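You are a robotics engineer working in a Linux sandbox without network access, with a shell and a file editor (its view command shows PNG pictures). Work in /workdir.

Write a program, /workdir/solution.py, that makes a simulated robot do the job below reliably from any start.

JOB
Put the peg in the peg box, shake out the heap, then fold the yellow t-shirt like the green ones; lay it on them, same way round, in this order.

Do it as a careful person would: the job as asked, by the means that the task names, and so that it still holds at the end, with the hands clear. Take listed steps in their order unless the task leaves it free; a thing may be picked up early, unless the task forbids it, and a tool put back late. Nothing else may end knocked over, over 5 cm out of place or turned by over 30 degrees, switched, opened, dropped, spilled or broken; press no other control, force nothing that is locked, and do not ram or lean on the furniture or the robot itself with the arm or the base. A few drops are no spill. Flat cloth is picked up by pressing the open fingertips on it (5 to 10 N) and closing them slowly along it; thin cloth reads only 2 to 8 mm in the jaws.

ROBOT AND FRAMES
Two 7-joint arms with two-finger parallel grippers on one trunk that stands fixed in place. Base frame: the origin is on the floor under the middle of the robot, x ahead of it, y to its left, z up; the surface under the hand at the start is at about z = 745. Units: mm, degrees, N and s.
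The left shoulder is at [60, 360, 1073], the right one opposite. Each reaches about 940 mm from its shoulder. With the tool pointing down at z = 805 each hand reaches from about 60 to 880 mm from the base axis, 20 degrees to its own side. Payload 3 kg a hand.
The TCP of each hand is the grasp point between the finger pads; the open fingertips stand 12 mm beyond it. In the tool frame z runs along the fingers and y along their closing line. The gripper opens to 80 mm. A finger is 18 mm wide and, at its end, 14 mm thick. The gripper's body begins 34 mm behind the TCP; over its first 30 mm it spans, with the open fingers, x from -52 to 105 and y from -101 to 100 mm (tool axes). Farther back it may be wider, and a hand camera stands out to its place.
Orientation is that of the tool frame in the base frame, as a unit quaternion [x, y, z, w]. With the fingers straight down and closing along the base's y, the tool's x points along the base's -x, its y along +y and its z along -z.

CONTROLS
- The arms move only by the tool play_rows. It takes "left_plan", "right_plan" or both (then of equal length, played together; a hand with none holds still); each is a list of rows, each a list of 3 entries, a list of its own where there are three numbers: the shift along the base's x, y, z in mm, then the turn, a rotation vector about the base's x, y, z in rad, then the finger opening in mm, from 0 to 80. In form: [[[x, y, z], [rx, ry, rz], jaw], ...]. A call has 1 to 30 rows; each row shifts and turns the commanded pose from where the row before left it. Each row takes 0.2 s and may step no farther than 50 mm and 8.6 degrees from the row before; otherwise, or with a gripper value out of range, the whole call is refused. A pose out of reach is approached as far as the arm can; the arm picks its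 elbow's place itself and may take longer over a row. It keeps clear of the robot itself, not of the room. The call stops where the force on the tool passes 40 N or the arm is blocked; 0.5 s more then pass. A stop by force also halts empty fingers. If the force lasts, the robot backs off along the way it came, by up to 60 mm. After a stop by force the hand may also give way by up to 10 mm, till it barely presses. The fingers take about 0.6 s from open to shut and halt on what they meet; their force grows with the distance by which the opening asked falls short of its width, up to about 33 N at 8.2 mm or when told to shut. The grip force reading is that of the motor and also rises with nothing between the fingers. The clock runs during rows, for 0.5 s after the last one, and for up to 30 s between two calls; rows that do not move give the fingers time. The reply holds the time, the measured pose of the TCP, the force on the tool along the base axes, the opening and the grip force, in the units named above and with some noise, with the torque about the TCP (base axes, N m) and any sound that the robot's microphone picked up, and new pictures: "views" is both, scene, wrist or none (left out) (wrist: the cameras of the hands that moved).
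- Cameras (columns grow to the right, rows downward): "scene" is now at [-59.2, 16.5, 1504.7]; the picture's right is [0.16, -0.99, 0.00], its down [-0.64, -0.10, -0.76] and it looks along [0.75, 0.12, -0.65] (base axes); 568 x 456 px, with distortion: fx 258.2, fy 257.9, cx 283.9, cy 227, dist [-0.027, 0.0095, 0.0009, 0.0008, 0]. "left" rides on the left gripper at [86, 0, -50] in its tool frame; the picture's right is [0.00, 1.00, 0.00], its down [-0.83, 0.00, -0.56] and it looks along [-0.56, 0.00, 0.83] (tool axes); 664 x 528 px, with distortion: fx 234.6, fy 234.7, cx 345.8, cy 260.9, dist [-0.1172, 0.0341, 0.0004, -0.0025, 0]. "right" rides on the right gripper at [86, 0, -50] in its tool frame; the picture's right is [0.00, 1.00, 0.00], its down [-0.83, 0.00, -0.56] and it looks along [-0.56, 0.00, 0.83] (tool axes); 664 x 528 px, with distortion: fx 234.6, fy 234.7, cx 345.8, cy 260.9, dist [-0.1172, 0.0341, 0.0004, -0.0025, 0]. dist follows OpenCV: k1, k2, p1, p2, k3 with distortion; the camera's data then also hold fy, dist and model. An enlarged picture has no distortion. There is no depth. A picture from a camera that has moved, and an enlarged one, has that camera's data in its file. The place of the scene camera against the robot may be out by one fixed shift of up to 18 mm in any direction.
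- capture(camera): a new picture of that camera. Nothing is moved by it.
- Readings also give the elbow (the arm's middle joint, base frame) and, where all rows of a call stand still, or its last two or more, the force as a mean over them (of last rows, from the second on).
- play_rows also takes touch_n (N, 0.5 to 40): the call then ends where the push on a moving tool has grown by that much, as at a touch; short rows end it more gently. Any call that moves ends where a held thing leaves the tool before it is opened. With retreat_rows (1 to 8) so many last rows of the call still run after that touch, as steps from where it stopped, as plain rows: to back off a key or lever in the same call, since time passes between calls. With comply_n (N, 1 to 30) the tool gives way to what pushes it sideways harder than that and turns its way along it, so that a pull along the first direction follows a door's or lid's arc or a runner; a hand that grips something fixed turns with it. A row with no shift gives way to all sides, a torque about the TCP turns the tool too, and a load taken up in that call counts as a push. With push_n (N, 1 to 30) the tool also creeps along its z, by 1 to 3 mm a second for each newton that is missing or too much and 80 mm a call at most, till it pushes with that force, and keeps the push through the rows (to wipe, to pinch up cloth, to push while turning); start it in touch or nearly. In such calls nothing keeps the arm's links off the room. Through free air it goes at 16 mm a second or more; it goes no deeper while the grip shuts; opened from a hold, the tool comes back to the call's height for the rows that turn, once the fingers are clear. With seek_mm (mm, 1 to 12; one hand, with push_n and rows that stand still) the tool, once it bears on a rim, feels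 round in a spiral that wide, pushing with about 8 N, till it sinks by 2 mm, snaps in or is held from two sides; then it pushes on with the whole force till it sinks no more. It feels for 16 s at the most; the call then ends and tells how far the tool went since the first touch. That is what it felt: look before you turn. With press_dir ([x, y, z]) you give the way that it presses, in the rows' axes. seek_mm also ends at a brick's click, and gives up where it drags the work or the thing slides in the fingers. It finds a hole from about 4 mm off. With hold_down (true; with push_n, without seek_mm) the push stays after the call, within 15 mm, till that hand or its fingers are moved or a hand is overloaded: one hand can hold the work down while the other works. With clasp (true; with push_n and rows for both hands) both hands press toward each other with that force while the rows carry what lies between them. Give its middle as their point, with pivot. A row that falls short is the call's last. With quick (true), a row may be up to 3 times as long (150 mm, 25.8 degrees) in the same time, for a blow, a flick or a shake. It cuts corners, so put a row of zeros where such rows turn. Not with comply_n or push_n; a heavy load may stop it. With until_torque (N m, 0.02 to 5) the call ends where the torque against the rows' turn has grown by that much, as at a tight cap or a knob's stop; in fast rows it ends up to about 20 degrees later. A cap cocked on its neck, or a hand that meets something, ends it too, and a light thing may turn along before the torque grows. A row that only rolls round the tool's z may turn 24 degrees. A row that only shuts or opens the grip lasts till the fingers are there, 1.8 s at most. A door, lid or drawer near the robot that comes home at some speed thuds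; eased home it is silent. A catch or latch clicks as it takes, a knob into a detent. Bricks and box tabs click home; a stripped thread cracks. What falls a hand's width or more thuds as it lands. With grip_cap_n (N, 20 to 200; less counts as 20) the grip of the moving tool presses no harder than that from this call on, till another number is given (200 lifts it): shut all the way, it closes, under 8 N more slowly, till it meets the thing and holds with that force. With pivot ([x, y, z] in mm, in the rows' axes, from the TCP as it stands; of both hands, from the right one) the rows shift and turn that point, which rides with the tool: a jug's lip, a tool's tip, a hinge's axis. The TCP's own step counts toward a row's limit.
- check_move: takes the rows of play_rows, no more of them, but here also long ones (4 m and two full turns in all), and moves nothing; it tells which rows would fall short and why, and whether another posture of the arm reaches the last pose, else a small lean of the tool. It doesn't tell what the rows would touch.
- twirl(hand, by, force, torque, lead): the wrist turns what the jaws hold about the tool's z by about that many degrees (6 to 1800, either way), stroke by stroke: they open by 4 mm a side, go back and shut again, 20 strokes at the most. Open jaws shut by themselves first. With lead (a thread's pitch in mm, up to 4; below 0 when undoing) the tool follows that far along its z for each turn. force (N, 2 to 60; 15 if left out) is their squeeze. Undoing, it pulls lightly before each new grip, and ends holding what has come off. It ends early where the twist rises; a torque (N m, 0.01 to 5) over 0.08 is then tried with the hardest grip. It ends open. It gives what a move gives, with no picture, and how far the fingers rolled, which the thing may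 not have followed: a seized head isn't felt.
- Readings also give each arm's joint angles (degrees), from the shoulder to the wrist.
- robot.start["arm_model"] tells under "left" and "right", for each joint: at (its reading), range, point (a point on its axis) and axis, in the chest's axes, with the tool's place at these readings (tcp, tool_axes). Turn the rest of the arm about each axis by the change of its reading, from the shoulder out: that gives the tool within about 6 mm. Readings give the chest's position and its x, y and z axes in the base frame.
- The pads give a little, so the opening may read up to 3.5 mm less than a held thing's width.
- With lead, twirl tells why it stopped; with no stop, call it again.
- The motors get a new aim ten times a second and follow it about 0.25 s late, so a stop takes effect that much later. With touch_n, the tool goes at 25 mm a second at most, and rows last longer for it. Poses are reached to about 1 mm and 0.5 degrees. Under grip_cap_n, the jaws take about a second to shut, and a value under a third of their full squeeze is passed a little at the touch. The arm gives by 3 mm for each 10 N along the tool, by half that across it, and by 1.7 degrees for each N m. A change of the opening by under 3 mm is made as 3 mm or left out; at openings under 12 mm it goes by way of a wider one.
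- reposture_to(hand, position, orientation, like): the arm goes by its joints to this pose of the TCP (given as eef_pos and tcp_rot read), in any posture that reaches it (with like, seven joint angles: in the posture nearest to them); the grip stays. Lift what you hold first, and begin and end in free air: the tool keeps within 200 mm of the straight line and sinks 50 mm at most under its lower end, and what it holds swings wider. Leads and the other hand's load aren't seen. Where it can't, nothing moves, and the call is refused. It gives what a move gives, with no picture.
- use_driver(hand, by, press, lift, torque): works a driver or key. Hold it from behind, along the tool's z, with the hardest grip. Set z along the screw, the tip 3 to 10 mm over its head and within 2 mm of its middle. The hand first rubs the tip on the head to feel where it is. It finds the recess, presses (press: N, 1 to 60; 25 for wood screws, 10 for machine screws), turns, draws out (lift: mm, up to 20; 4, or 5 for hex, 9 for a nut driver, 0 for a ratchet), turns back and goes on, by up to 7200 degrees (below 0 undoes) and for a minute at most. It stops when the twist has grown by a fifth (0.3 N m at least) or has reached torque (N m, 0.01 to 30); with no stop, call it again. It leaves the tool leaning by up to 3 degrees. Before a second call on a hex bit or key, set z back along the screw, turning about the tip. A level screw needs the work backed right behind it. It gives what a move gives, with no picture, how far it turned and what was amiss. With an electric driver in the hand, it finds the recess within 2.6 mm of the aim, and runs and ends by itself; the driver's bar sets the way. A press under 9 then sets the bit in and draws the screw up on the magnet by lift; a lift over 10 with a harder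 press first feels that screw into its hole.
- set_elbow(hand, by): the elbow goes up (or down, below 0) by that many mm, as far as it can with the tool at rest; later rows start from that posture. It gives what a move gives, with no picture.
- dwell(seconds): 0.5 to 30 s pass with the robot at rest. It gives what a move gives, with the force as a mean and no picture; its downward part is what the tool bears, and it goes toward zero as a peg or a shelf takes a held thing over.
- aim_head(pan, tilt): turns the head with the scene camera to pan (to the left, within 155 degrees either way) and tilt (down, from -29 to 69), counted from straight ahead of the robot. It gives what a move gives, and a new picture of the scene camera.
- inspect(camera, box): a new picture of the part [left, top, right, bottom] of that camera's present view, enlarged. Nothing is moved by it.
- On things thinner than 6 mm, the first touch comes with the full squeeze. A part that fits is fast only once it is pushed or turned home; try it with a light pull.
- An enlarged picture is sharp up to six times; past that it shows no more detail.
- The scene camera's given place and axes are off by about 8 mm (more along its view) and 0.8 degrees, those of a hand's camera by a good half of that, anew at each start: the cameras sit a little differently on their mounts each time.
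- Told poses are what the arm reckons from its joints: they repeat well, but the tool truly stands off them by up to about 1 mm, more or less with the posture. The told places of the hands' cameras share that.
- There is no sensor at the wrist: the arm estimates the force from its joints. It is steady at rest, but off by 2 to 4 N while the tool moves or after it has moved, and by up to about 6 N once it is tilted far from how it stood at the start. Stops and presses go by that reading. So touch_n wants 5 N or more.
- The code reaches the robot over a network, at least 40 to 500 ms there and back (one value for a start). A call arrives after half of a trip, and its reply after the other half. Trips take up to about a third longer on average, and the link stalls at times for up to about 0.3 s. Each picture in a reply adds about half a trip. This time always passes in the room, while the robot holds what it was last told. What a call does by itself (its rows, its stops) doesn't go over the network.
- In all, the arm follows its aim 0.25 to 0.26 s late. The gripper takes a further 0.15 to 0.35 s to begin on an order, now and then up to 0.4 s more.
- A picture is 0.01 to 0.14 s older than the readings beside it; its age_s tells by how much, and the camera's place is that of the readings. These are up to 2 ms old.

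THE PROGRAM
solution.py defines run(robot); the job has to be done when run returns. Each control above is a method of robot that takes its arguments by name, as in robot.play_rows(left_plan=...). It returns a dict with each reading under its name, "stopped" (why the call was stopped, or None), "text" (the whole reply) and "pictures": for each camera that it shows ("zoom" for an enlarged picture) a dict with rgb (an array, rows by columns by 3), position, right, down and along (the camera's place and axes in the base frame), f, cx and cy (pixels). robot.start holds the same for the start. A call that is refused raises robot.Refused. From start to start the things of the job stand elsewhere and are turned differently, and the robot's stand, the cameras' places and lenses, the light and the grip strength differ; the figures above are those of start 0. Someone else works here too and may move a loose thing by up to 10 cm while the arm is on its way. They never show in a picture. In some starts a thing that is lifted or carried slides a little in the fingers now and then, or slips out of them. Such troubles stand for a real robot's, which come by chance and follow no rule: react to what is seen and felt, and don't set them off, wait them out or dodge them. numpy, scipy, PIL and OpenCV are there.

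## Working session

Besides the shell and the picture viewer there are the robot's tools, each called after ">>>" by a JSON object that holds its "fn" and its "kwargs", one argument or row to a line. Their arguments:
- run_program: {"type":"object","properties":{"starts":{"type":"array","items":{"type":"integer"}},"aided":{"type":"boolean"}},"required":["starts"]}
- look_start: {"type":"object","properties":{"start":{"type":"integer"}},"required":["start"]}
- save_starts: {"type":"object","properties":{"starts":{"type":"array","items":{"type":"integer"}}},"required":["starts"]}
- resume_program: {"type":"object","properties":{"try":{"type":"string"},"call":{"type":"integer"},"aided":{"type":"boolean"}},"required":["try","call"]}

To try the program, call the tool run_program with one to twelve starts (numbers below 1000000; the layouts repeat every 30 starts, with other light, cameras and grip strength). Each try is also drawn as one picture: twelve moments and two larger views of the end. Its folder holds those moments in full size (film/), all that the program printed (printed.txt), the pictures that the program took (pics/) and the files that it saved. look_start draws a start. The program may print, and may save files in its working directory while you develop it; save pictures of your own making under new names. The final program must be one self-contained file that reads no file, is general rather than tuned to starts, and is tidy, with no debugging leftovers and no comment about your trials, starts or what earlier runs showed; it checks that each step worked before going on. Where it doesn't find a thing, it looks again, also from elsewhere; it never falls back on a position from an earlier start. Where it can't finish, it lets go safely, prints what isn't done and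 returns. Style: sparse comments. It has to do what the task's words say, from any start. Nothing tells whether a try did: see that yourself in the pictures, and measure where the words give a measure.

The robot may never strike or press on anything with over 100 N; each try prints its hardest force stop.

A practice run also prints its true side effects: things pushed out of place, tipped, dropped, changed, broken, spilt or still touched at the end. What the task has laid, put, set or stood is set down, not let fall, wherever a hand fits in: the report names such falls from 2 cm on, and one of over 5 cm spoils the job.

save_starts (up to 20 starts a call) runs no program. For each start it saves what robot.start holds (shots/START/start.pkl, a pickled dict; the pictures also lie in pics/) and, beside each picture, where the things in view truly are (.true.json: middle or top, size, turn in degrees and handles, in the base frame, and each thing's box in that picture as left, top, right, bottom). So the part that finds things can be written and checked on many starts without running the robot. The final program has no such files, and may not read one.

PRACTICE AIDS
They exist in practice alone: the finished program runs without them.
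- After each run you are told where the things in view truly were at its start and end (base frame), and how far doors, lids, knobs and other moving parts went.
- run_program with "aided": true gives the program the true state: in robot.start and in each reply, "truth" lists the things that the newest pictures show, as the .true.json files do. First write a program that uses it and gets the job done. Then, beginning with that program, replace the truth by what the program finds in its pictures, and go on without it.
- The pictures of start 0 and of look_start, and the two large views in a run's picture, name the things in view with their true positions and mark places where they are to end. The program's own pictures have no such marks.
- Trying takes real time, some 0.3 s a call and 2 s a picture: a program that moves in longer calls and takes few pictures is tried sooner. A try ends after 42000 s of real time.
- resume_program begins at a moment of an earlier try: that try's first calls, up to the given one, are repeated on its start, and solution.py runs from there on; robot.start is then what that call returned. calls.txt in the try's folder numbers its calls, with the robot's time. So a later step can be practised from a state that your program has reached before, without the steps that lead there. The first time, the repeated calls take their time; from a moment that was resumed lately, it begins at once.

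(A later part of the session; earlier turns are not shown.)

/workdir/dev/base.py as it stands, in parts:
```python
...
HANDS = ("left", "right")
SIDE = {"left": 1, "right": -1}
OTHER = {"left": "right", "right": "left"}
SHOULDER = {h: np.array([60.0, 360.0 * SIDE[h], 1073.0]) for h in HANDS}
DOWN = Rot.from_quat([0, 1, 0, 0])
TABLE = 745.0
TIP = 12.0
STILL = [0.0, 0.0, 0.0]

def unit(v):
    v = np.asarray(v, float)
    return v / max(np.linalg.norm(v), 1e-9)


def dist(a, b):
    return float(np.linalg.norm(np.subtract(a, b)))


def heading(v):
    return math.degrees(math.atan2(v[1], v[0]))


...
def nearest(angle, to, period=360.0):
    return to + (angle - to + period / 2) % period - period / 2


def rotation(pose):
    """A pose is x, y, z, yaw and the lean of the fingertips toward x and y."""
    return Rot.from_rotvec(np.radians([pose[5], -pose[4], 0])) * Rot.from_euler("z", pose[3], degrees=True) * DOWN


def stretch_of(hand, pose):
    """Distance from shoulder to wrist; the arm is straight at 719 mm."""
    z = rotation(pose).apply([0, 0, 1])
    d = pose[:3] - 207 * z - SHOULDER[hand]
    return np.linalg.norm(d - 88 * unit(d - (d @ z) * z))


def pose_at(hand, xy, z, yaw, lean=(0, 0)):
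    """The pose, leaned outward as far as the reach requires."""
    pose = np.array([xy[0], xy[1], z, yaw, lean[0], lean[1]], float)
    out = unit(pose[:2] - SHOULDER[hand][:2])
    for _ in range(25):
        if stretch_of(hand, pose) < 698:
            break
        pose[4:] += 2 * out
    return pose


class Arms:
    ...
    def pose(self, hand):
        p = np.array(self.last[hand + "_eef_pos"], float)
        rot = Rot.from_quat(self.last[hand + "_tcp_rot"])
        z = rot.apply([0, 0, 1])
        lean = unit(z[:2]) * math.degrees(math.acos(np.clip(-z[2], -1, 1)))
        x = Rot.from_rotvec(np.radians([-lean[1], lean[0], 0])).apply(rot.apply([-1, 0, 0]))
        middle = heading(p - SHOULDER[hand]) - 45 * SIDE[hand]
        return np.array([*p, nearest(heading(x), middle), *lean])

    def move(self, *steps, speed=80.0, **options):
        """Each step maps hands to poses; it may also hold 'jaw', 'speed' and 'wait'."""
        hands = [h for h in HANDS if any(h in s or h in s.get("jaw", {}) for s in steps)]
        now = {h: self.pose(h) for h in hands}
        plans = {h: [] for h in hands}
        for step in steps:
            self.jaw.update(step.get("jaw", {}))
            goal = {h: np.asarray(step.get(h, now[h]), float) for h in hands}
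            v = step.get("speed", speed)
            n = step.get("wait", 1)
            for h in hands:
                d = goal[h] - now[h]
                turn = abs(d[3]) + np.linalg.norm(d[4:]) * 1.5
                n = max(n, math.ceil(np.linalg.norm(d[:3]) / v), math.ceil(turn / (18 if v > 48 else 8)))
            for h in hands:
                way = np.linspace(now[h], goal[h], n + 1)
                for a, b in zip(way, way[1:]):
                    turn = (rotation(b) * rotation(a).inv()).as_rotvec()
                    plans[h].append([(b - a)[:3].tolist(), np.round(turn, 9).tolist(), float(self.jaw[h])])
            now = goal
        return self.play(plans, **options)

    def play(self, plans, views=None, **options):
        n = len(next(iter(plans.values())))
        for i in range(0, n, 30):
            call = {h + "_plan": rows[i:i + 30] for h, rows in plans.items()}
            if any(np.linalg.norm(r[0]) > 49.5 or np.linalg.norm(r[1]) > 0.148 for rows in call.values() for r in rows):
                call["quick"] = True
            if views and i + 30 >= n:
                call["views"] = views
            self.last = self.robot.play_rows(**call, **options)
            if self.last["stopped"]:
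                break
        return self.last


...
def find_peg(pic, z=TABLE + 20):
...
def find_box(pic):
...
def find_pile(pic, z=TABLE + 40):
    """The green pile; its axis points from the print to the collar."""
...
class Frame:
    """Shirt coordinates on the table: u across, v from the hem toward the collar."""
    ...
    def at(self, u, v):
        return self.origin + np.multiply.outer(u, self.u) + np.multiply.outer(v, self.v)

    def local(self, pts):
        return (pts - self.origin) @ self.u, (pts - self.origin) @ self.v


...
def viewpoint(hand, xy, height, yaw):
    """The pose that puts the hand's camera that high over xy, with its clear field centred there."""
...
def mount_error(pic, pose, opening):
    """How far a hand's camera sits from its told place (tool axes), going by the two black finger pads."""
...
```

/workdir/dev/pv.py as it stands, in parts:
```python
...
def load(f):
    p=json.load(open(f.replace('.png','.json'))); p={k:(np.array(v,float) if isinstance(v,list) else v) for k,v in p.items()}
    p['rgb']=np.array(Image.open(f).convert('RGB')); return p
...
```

View /workdir/out/a.png

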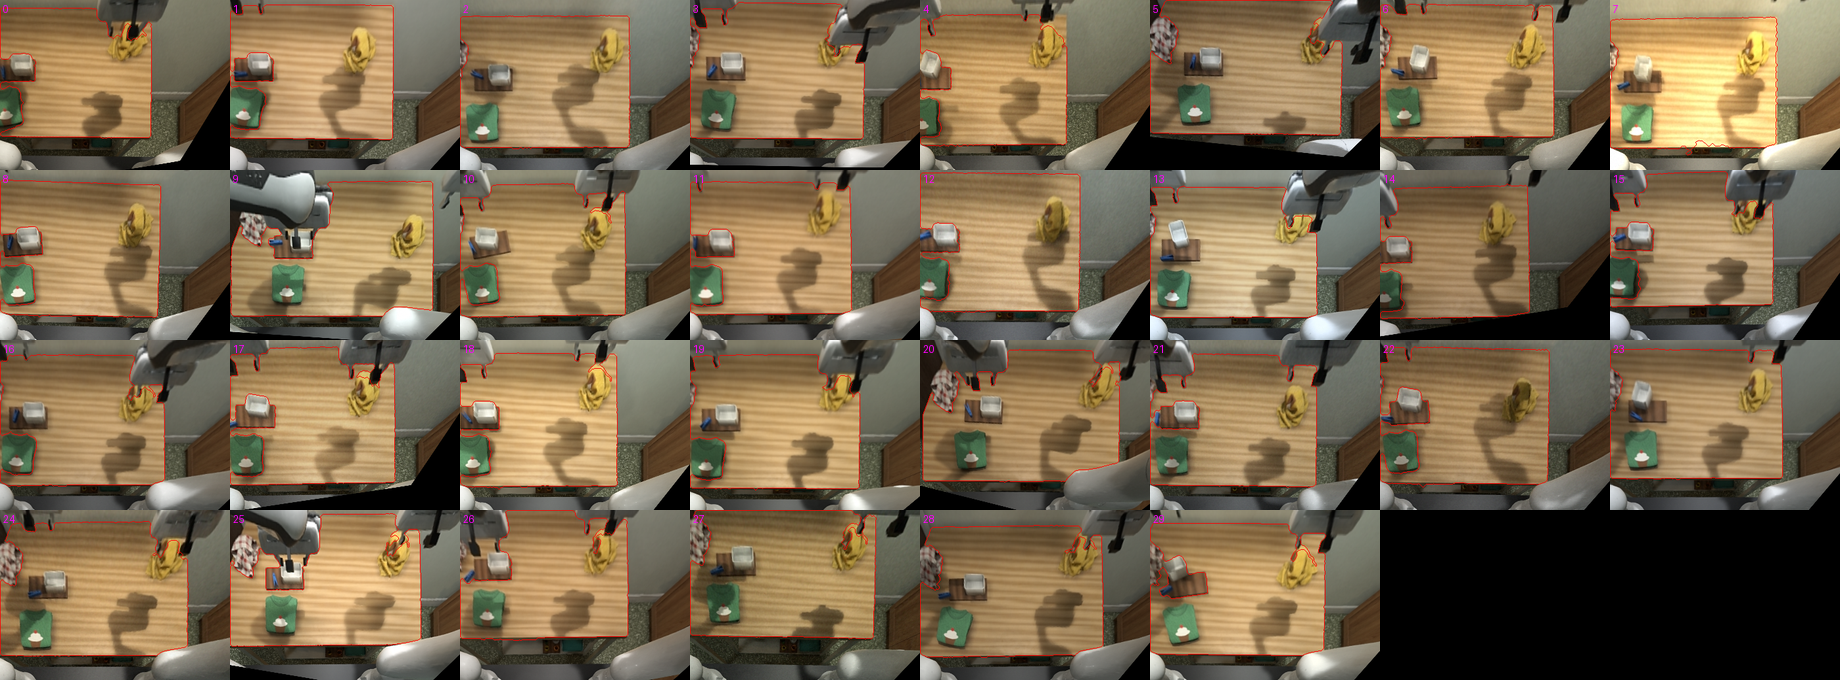

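```bash
cd /workdir; python3 - <<'EOF'
import json
for k in range(30):
    T={}
    for c in ['scene','left','right']:
        for t in json.load(open(f'shots/{k}/pics/000_{c}.true.json'))['things']: T.setdefault(t['name'],t)
    if 'red-checked towel' in T: print(k,T['red-checked towel'],T['peg']['centre'],T['peg']['yaw'])
EOF
grep -h -o "TEXT.*" runs/006_*/printed.txt | cut -c1-260 | sort | uniq -c | sort -rn | head -20; grep -h -o "STOPPED.*" runs/006_*/printed.txt | cut -c1-150| head
```

```text
5 {'name': 'red-checked towel', 'centre': [820.0, 386.0, 771.0], 'corners': [[688.0, 354.0, 754.0], [874.0, 311.0, 752.0], [925.0, 378.0, 759.0], [752.0, 468.0, 760.0]], 'top_z': 816.0, 'own_corners': [[805.0, 366.0, 746.0], [923.0, 349.0, 752.0], [796.0, 343.0, 794.0], [688.0, 354.0, 754.0]], 'lies_open': 0.16, 'box': [126, 257, 178, 303]} [684.0, 222.0, 763.0] 166.0
8 {'name': 'red-checked towel', 'centre': [770.0, 586.0, 771.0], 'corners': [[638.0, 554.0, 754.0], [824.0, 511.0, 752.0], [875.0, 578.0, 759.0], [703.0, 668.0, 760.0]], 'top_z': 816.0, 'own_corners': [[755.0, 566.0, 746.0], [873.0, 549.0, 752.0], [746.0, 543.0, 794.0], [638.0, 554.0, 754.0]], 'lies_open': 0.16, 'box': [127, 198, 176, 239]} [639.0, 434.0, 763.0] -10.0
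10 {'name': 'red-checked towel', 'centre': [770.0, 536.0, 771.0], 'corners': [[638.0, 504.0, 754.0], [824.0, 461.0, 752.0], [875.0, 528.0, 759.0], [702.0, 618.0, 760.0]], 'top_z': 816.0, 'own_corners': [[755.0, 516.0, 746.0], [872.0, 499.0, 752.0], [746.0, 493.0, 794.0], [638.0, 504.0, 754.0]], 'lies_open': 0.16, 'box': [142, 203, 186, 240]} [632.0, 413.0, 763.0] -156.0
11 {'name': 'red-checked towel', 'centre': [770.0, 536.0, 771.0], 'corners': [[638.0, 504.0, 754.0], [824.0, 461.0, 752.0], [875.0, 528.0, 759.0], [703.0, 618.0, 760.0]], 'top_z': 816.0, 'own_corners': [[755.0, 516.0, 746.0], [873.0, 499.0, 752.0], [746.0, 493.0, 794.0], [638.0, 504.0, 754.0]], 'lies_open': 0.16, 'box': [148, 205, 189, 240]} [642.0, 427.0, 763.0] -3.0
23 {'name': 'red-checked towel', 'centre': [820.0, 486.0, 771.0], 'corners': [[688.0, 454.0, 754.0], [874.0, 411.0, 752.0], [925.0, 478.0, 759.0], [753.0, 568.0, 760.0]], 'top_z': 816.0, 'own_corners': [[805.0, 466.0, 746.0], [923.0, 449.0, 752.0], [796.0, 443.0, 794.0], [688.0, 454.0, 754.0]], 'lies_open': 0.16, 'box': [160, 200, 201, 236]} [639.0, 327.0, 763.0] 60.0
24 {'name': 'red-checked towel', 'centre': [770.0, 436.0, 771.0], 'corners': [[638.0, 404.0, 754.0], [824.0, 361.0, 752.0], [875.0, 428.0, 759.0], [702.0, 518.0, 760.0]], 'top_z': 816.0, 'own_corners': [[755.0, 416.0, 746.0], [872.0, 399.0, 752.0], [746.0, 393.0, 794.0], [638.0, 404.0, 754.0]], 'lies_open': 0.16, 'box': [150, 205, 191, 241]} [585.0, 290.0, 763.0] 103.0
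28 {'name': 'red-checked towel', 'centre': [770.0, 436.0, 771.0], 'corners': [[638.0, 404.0, 754.0], [824.0, 361.0, 752.0], [875.0, 428.0, 759.0], [702.0, 518.0, 760.0]], 'top_z': 816.0, 'own_corners': [[755.0, 416.0, 746.0], [872.0, 399.0, 752.0], [746.0, 393.0, 794.0], [638.0, 404.0, 754.0]], 'lies_open': 0.16, 'box': [150, 203, 196, 243]} [593.0, 356.0, 759.0] 93.0
29 {'name': 'red-checked towel', 'centre': [770.0, 486.0, 771.0], 'corners': [[638.0, 454.0, 754.0], [824.0, 411.0, 752.0], [875.0, 478.0, 759.0], [702.0, 568.0, 760.0]], 'top_z': 816.0, 'own_corners': [[755.0, 466.0, 746.0], [872.0, 449.0, 752.0], [746.0, 443.0, 794.0], [638.0, 454.0, 754.0]], 'lies_open': 0.16, 'box': [157, 203, 199, 240]} [603.0, 392.0, 760.0] 109.0
      2 TEXT ['right hand out of reach, approached as far as the arm can: row 2 (row 2: joint 4 at its end (1 is at the shoulder); short by 35.0 mm and 0.0 degrees)']
      2 TEXT ['right hand out of reach, approached as far as the arm can: row 1 (row 1: joint 4 at its end (1 is at the shoulder); short by 19.0 mm and 0.0 degrees)']
      2 TEXT ['right hand out of reach, approached as far as the arm can: row 1 (row 1: joint 4 at its end (1 is at the shoulder); short by 13.0 mm and 0.0 degrees)']
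      2 TEXT ["stopped in row 7 (left hand): the force on the tool changed by as much as was asked; the commanded pose now lies on the row's line, as far along as the tool got"]
      2 TEXT ["stopped in row 6 (left hand): the force on the tool changed by as much as was asked; the commanded pose now lies on the row's line, as far along as the tool got"]
      2 TEXT ["stopped in row 5 (left hand): the force on the tool changed by as much as was asked; the commanded pose now lies on the row's line, as far along as the tool got"]
      1 TEXT ['right hand out of reach, approached as far as the arm can: row 7 (row 7: the arm would meet the other arm; short by 19.0 mm and 0.0 degrees)']
      1 TEXT ['right hand out of reach, approached as far as the arm can: row 3 (row 3: joint 4 at its end (1 is at the shoulder); short by 34.0 mm and 0.0 degrees)']
      1 TEXT ['right hand out of reach, approached as far as the arm can: row 3 (row 3: joint 4 at its end (1 is at the shoulder); short by 32.0 mm and 0.0 degrees)']
      1 TEXT ['right hand out of reach, approached as far as the arm can: row 2 (row 2: joint 4 at its end (1 is at the shoulder); short by 34.0 mm and 0.0 degrees)']
      1 TEXT ['right hand out of reach, approached as far as the arm can: row 11 (row 11: the arm would meet the other arm; short by 6.0 mm and 0.0 degrees)']
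      1 TEXT ['right hand out of reach, approached as far as the arm can: row 1 (row 1: joint 4 at its end (1 is at the shoulder); short by 8.0 mm and 0.0 degrees)']
      1 TEXT ['right hand out of reach, approached as far as the arm can: row 1 (row 1: joint 4 at its end (1 is at the shoulder); short by 6.0 mm and 0.0 degrees)']
      1 TEXT ['right hand out of reach, approached as far as the arm can: row 1 (row 1: joint 4 at its end (1 is at the shoulder); short by 5.0 mm and 0.0 degrees)']
      1 TEXT ['right hand out of reach, approached as far as the arm can: row 1 (row 1: joint 4 at its end (1 is at the shoulder); short by 21.0 mm and 0.0 degrees)']
      1 TEXT ['right hand out of reach, approached as far as the arm can: row 1 (row 1: joint 4 at its end (1 is at the shoulder); short by 18.0 mm and 0.0 degrees)']
      1 TEXT ['right hand out of reach, approached as far as the arm can: row 1 (row 1: joint 4 at its end (1 is at the shoulder); short by 12.0 mm and 0.0 degrees)']
      1 TEXT ['right hand out of reach, approached as far as the arm can: row 1 (row 1: joint 4 at its end (1 is at the shoulder); short by 11.0 mm and 0.0 degrees)']
      1 TEXT ['left hand out of reach, approached as far as the arm can: row 5 (row 5: the arm would meet the other arm; short by 57.0 mm and 0.0 degrees)']
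      1 TEXT ['left hand out of reach, approached as far as the arm can: row 5 (row 5: the arm would meet the other arm; short by 45.0 mm and 0.0 degrees)']
STOPPED stopped in row 6 (left hand): the force on the tool changed by as much as was asked; the commanded pose now lies on the row's line, as far alo
STOPPED stopped in row 6 (right hand): the force on the tool changed by as much as was asked; the commanded pose now lies on the row's line, as far al
STOPPED stopped in row 6 (left hand): the force on the tool changed by as much as was asked; the commanded pose now lies on the row's line, as far alo
STOPPED stopped in row 5 (left hand): the force on the tool changed by as much as was asked; the commanded pose now lies on the row's line, as far alo
STOPPED stopped in row 7 (right hand): the force on the tool changed by as much as was asked; the commanded pose now lies on the row's line, as far al
STOPPED stopped in row 7 (left hand): the force on the tool changed by as much as was asked; the commanded pose now lies on the row's line, as far alo
STOPPED stopped in row 3 (left hand): the force on the tool changed by as much as was asked; the commanded pose now lies on the row's line, as far alo
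STOPPED stopped in row 5 (left hand): the force on the tool changed by as much as was asked; the commanded pose now lies on the row's line, as far alo
STOPPED stopped in row 7 (left hand): the force on the tool changed by as much as was asked; the commanded pose now lies on the row's line, as far alo
```

```bash
cd /workdir; python3 - <<'EOF'
s=open('dev/p1_arms.py').read()
s=s.replace('''    """The pose, leaned outward as far as the reach requires."""
    pose = np.array([xy[0], xy[1], z, yaw, lean[0], lean[1]], float)
    out = unit(pose[:2] - SHOULDER[hand][:2])
    for _ in range(25):
        if stretch_of(hand, pose) < 698:
            break
        pose[4:] += 2 * out
    return pose
''','''    """The pose, leaned outward or inward as far as the reach requires."""
    pose = np.array([xy[0], xy[1], z, yaw, lean[0], lean[1]], float)
    out = unit(pose[:2] - SHOULDER[hand][:2])
    for _ in range(40):
        stretch = stretch_of(hand, pose)
        if 230 < stretch < 700 or np.linalg.norm(pose[4:]) > 52:
            break
        pose[4:] += 2 * out * np.sign(stretch - 500)
    return pose


def easy_yaw(hand, xy, yaw, period=180):
    """Of the equivalent yaws, the one nearest to the middle of the wrist's range."""
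    return nearest(yaw, heading(xy[:2] - SHOULDER[hand][:2]) - 45 * SIDE[hand], period)


class Stuck(Exception):
    """The job can't go on."""
''')
s=s.replace('''        middle = heading(p - SHOULDER[hand]) - 45 * SIDE[hand]
        return np.array([*p, nearest(heading(x), middle), *lean])
''','''        return np.array([*p, easy_yaw(hand, p, heading(x), 360), *lean])

    def picture(self, hand):
        """The hand's picture in the last reply, with its camera's place corrected."""
        pic, pose = self.last["pictures"][hand], self.pose(hand)
        if self.mount[hand] is None and self.opening(hand) > 70:
            self.mount[hand] = mount_error(pic, pose, self.opening(hand))
        if self.mount[hand] is None:
            return pic
        return dict(pic, position=pic["position"] + rotation(pose).apply(self.mount[hand]))

    def look(self, hand, xy, height, yaw=0, first=(), also=None):
        step = {hand: viewpoint(hand, xy, height, yaw), **(also or {})}
        self.move(*first, step, {"wait": 1}, views="wrist")
        return self.picture(hand)

    def raised(self, hand, z):
        pose = self.pose(hand)
        pose[2] = max(pose[2], z)
        return pose
''')
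s=s.replace('''for h in HANDS}

    def opening''','''for h in HANDS}
        self.mount = dict.fromkeys(HANDS)
        self.arrived = True

    def opening''')
s=s.replace('''        return self.play(plans, **options)
''','''        self.play(plans, **options)
        self.arrived = all(dist(self.pose(h)[:3], now[h][:3]) < 12 for h in hands)
        return self.arrived
''')
s=s.replace('''            if views and i + 30 >= n:
                call["views"] = views
''','''            if views:
                call["views"] = views
''')
s=s.replace('''            if self.last["stopped"]:
                break
        return self.last
''','''            if self.last["stopped"] or "out of reach" in self.last["text"]:
                break
''')
open('dev/p1_arms.py','w').write(s)
EOF
cat > dev/p3_peg.py <<'EOF'
def survey(arms, near):
    """Look for peg and box from above, first at the given spot and then round it."""
    for shift in ((0, 0), (-90, 60), (40, -120), (0, 160), (-160, -160)):
        pic = arms.look("left", np.add(near, shift), 330, first=[{"left": arms.raised("left", TABLE + 110)}])
        peg, box = find_peg(pic), find_box(pic)
        if peg and box:
            return peg, box
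    raise Stuck("the peg or its box can't be seen")


def in_box(peg, box):
    u, v = Frame(box.centre, heading(box.axis)).local(peg.centre)
    return abs(u) < box.width / 2 - 12 and abs(v) < box.length / 2 - 20


def pick_peg(arms, peg, box, wary):
    yaw = easy_yaw("left", peg.centre, heading(peg.axis))
    for _ in range(4):
        aim, yaw = peg.centre, nearest(heading(peg.axis), yaw, 180)
        arms.move({"left": pose_at("left", aim, TABLE + 105, yaw), "jaw": {"left": 38}}, {"wait": 1}, views="wrist")
        peg = find_peg(arms.picture("left"))
        if peg is None:
            return False
        if dist(peg.centre, aim) < 10 and abs(nearest(heading(peg.axis) - yaw, 0, 180)) < 10:
            break
    aim, yaw = peg.centre, nearest(heading(peg.axis), yaw, 180)
    lean = 14 * unit(box.centre - aim) * wary
    if not arms.move({"left": pose_at("left", aim, TABLE + 72, yaw, lean)}, speed=40):
        return False
    arms.move({"left": pose_at("left", aim, TABLE + TIP + 2, yaw, lean)}, speed=10, touch_n=7)
    grip = arms.pose("left") + [0, 0, 4 * bool(arms.last["stopped"]), 0, 0, 0]
    arms.move({"left": grip}, {"wait": 1}, {"jaw": {"left": 0}})
    arms.move({"left": pose_at("left", aim, TABLE + 100, yaw, lean)}, speed=30)
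    return arms.opening("left") > 5


def place_peg(arms, box):
    """Set the peg down askew, where the fingers have the most room."""
    held = arms.pose("left")
    yaw = min((easy_yaw("left", box.centre, heading(box.axis) + s) for s in (42, -42)), key=lambda a: abs(a - held[3]))
    box = find_box(arms.look("left", box.centre, 240, yaw)) or find_box(arms.look("left", box.centre, 380))
    if box is None:
        raise Stuck("the peg box can't be seen")
    yaw = min((nearest(heading(box.axis) + s, yaw, 180) for s in (42, -42)), key=lambda a: abs(a - yaw))
    if arms.opening("left") > 5 and arms.move({"left": pose_at("left", box.centre, TABLE + 90, yaw)}, speed=40):
        arms.move({"left": pose_at("left", box.centre, TABLE + 18, yaw)}, speed=10, touch_n=6)
        if arms.pose("left")[2] < TABLE + 62:
            arms.move({"left": arms.pose("left") + [0, 0, 2, 0, 0, 0]}, {"jaw": {"left": arms.opening("left") + 10}})
        else:
            return False
    return True


def stow_peg(arms, near):
    for attempt in range(6):
        peg, box = survey(arms, near)
        if in_box(peg, box):
            return box
        near = (peg.centre + box.centre) / 2
        if pick_peg(arms, peg, box, wary=attempt % 2):
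            if not any(place_peg(arms, box) for _ in range(3)):
                break
    raise Stuck("the peg won't go into its box")


EOF
cat > dev/dbg.py <<'EOF'

import time, traceback
T0 = time.time()
np.set_printoptions(precision=0, suppress=True, linewidth=200)
def log(*a):
    with open("log.txt", "a") as f:
        print(*a, file=f)
def truth(rep, name):
    return [t for t in rep.get("truth", []) if t["name"] == name]

class Spy:
    def __init__(self, robot):
        self._r = robot; self.start = robot.start; self.Refused = robot.Refused; self.n = 0
        log("T0", T0)
    def __getattr__(self, name):
        def call(**kw):
            self.n += 1
            rep = getattr(self._r, name)(**kw)
            hs = [h for h in HANDS if h + "_plan" in kw]
            who = "/".join(f.name for f in traceback.extract_stack()[-7:-1] if f.name not in ("move", "play", "run", "<module>", "main"))
            s = f"#{self.n} +{time.time()-T0:.0f} t={rep.get('t')} [{who}] {name if name != 'play_rows' else ''} " + " ".join(f"{k}={v}" for k, v in kw.items() if "plan" not in k)
            if hs: s += f" rows={len(kw[hs[0]+'_plan'])}"
            for h in hs if name == "play_rows" else []:
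                s += f" | {h[0]} {np.array(rep[h+'_eef_pos'])} o={rep[h+'_opening']} F={np.array(rep[h+'_wrist_force'])} q={[int(v) for v in rep[h+'_joint angles']]}"
            extra = [l for l in rep["text"].split("\n") if not l.startswith(("t:", "left_", "right_", "chest", "head pan", "left joints", "right joints", "pictures"))]
            if extra and name not in ("capture", "inspect"): s += f" TEXT {extra}"
            t = truth(rep, "yellow t-shirt")
            if t:
                s += "\n      T " + str([[int(v) for v in p] for p in t[0]["own_corners"] + [t[0]["neck"]]]) + " " + str({k: v for k, v in t[0].items() if k not in ("name", "own_corners", "neck", "corners", "centre", "box")})
            log(s)
            return rep
        return call

EOF
cat > dev/e4.py <<'EOF'
def run(robot):
    R = Spy(robot); A = Arms(R)
    pics = [A.picture(h) for h in HANDS] + [robot.start["pictures"]["scene"]]
    box = find_box(pics[0]) or find_box(pics[2])
    box = stow_peg(A, box.centre)
    pile = find_pile(pics[2])
    pile = find_pile(A.look("left", pile.centre, 400))
    log("PILE", pile.centre, heading(pile.axis), pile.length, pile.width, pile.whole, pile.fill)
    Y0 = box.centre[1] - 67
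    def two(fr, v, z, d, lean, pitch):
        return {h: pose_at(h, fr.at(-SIDE[h] * d / 2, v), z, fr.angle - 90 * SIDE[h], SIDE[h] * lean * fr.u + pitch * fr.v) for h in HANDS}
    yc = min(0, Y0 - 250)
    A.move(two(Frame((450, yc), 0), 0, 1000, 400, 0, 0))
    for fr, v, z, cases in ((Frame((420, yc), 0), 0, 800, [(0, 0), (12, 0), (24, 0), (18, 25), (18, -25)]), (Frame((600, yc), 0), 0, 950, [(0, 0), (12, 0)]),
                     (Frame(pile.centre, heading(pile.axis)), -110, 1020, [(15, 0)]), (Frame(pile.centre, heading(pile.axis)), 95, 860, [(15, 0), (15, -25)])):
        for lean, pitch in cases:
            ok = A.move(two(fr, v, z, 280, lean, pitch))
            ok2 = A.move(two(fr, v, z, 150, lean, pitch), speed=40)
            A.move(two(fr, v, z, 70, lean, pitch), speed=20)
            log("PROBE", fr.at(0, v), lean, pitch, ok, ok2, round(dist(A.pose("left")[:3], A.pose("right")[:3])), A.pose("left"), A.pose("right"))
            A.move(two(fr, v, z + 20, 280, lean, pitch))
EOF
cat > dev/mk.sh <<'EOF'
cd /workdir; cat dev/p1_arms.py dev/p2_vision.py > dev/base.py
cat dev/p1_arms.py dev/p2_vision.py dev/p3_peg.py "$@" > solution.py; python3 -c "import solution"
EOF
sh dev/mk.sh dev/dbg.py dev/e4.py; cd out; python3 ../dev/mock.py 1 2>&1 | tail -5; head -c 2500 log.txt; rm log.txt
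```

```text
  File "/workdir/solution.py", line 474, in run
    box = stow_peg(A, box.centre)
  File "/workdir/solution.py", line 434, in stow_peg
    raise Stuck("the peg won't go into its box")
sol.Stuck: the peg won't go into its box
T0 1798724312.4021835
#1 +0 t=1.6 [stow_peg/survey/look]  quick=True views=wrist rows=4 | l [ 749.  316. 1002.] o=80.0 F=[0. 0. 0.] q=[6, 6, 4, 115, 0, 58, 11] TEXT ['']
      T [[698, -276, 746], [766, -249, 746], [847, -333, 746], [700, -191, 746], [860, -250, 750]] {'top_z': 856.0, 'lies_open': 0.2}
#2 +1 t=4.0 [stow_peg/pick_peg]  quick=True views=wrist rows=8 | l [640. 431. 850.] o=38.0 F=[0. 0. 0.] q=[6, 6, 4, 115, 0, 58, 11] TEXT ['']
      T [[698, -276, 746], [766, -249, 746], [847, -333, 746], [700, -191, 746], [860, -250, 750]] {'top_z': 856.0, 'lies_open': 0.2}
#3 +1 t=5.0 [stow_peg/pick_peg]   rows=1 | l [634. 429. 817.] o=38.0 F=[0. 0. 0.] q=[6, 6, 4, 115, 0, 58, 11] TEXT ['']
      T [[698, -276, 746], [766, -249, 746], [847, -333, 746], [700, -191, 746], [860, -250, 750]] {'top_z': 856.0, 'lies_open': 0.2}
#4 +1 t=7.0 [stow_peg/pick_peg]  touch_n=7 rows=6 | l [634. 429. 759.] o=38.0 F=[0. 0. 0.] q=[6, 6, 4, 115, 0, 58, 11] TEXT ['']
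      T [[698, -276, 746], [766, -249, 746], [847, -333, 746], [700, -191, 746], [860, -250, 750]] {'top_z': 856.0, 'lies_open': 0.2}
#5 +1 t=8.4 [stow_peg/pick_peg]   rows=3 | l [634. 429. 759.] o=4 F=[0. 0. 0.] q=[6, 6, 4, 115, 0, 58, 11] TEXT ['']
      T [[698, -276, 746], [766, -249, 746], [847, -333, 746], [700, -191, 746], [860, -250, 750]] {'top_z': 856.0, 'lies_open': 0.2}
#6 +1 t=9.8 [stow_peg/pick_peg]   rows=3 | l [634. 429. 845.] o=4 F=[0. 0. 0.] q=[6, 6, 4, 115, 0, 58, 11] TEXT ['']
      T [[698, -276, 746], [766, -249, 746], [847, -333, 746], [700, -191, 746], [860, -250, 750]] {'top_z': 856.0, 'lies_open': 0.2}
#7 +1 t=12.4 [stow_peg/survey/look]  quick=True views=wrist rows=9 | l [ 727.  373. 1002.] o=4 F=[0. 0. 0.] q=[6, 6, 4, 115, 0, 58, 11] TEXT ['']
      T [[698, -276, 746], [766, -249, 746], [847, -333, 746], [700, -191, 746], [860, -250, 750]] {'top_z': 856.0, 'lies_open': 0.2}
#8 +1 t=14.8 [stow_peg/pick_peg]  quick=True views=wrist rows=8 | l [640. 431. 850.] o=38.0 F=[0. 0. 0.] q=[6, 6, 4, 115, 0, 58, 11] TEXT ['']
      T [[698, -276, 746], [766, -249, 746], [847, -333, 746], [700, -191, 746], [860, -250, 750]] {'top_z': 856.0, 'lies_open': 0.2}
#9 +1 t=16.2 [stow_peg/pick_peg]   rows=3 | l [634. 429. 817.] o=38.0 F=[0. 0. 0.] q=[6, 6, 4, 115, 0, 58, 11] TEXT ['']
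      T [[698, -276, 746], [766, -249, 746], [847, -333, 746], [700, -191, 746], [860, -250, 750]] {'top_z': 856.0, 'lies_open': 0.2}
#10 +1 t=18.2 [stow_peg/pick_peg]  touch_n=7 rows=6 | l [634. 429. 759.] o=38.0 F=[0. 0. 
```

```bash
cd /workdir; sed -i 's/first=\[{"left": arms.raised("left", TABLE + 110)}\]/first=[{"left": arms.raised("left", TABLE + 120), "speed": 40}]/' dev/p3_peg.py; sh dev/mk.sh dev/dbg.py dev/e4.py
```

```text
(no output)
```

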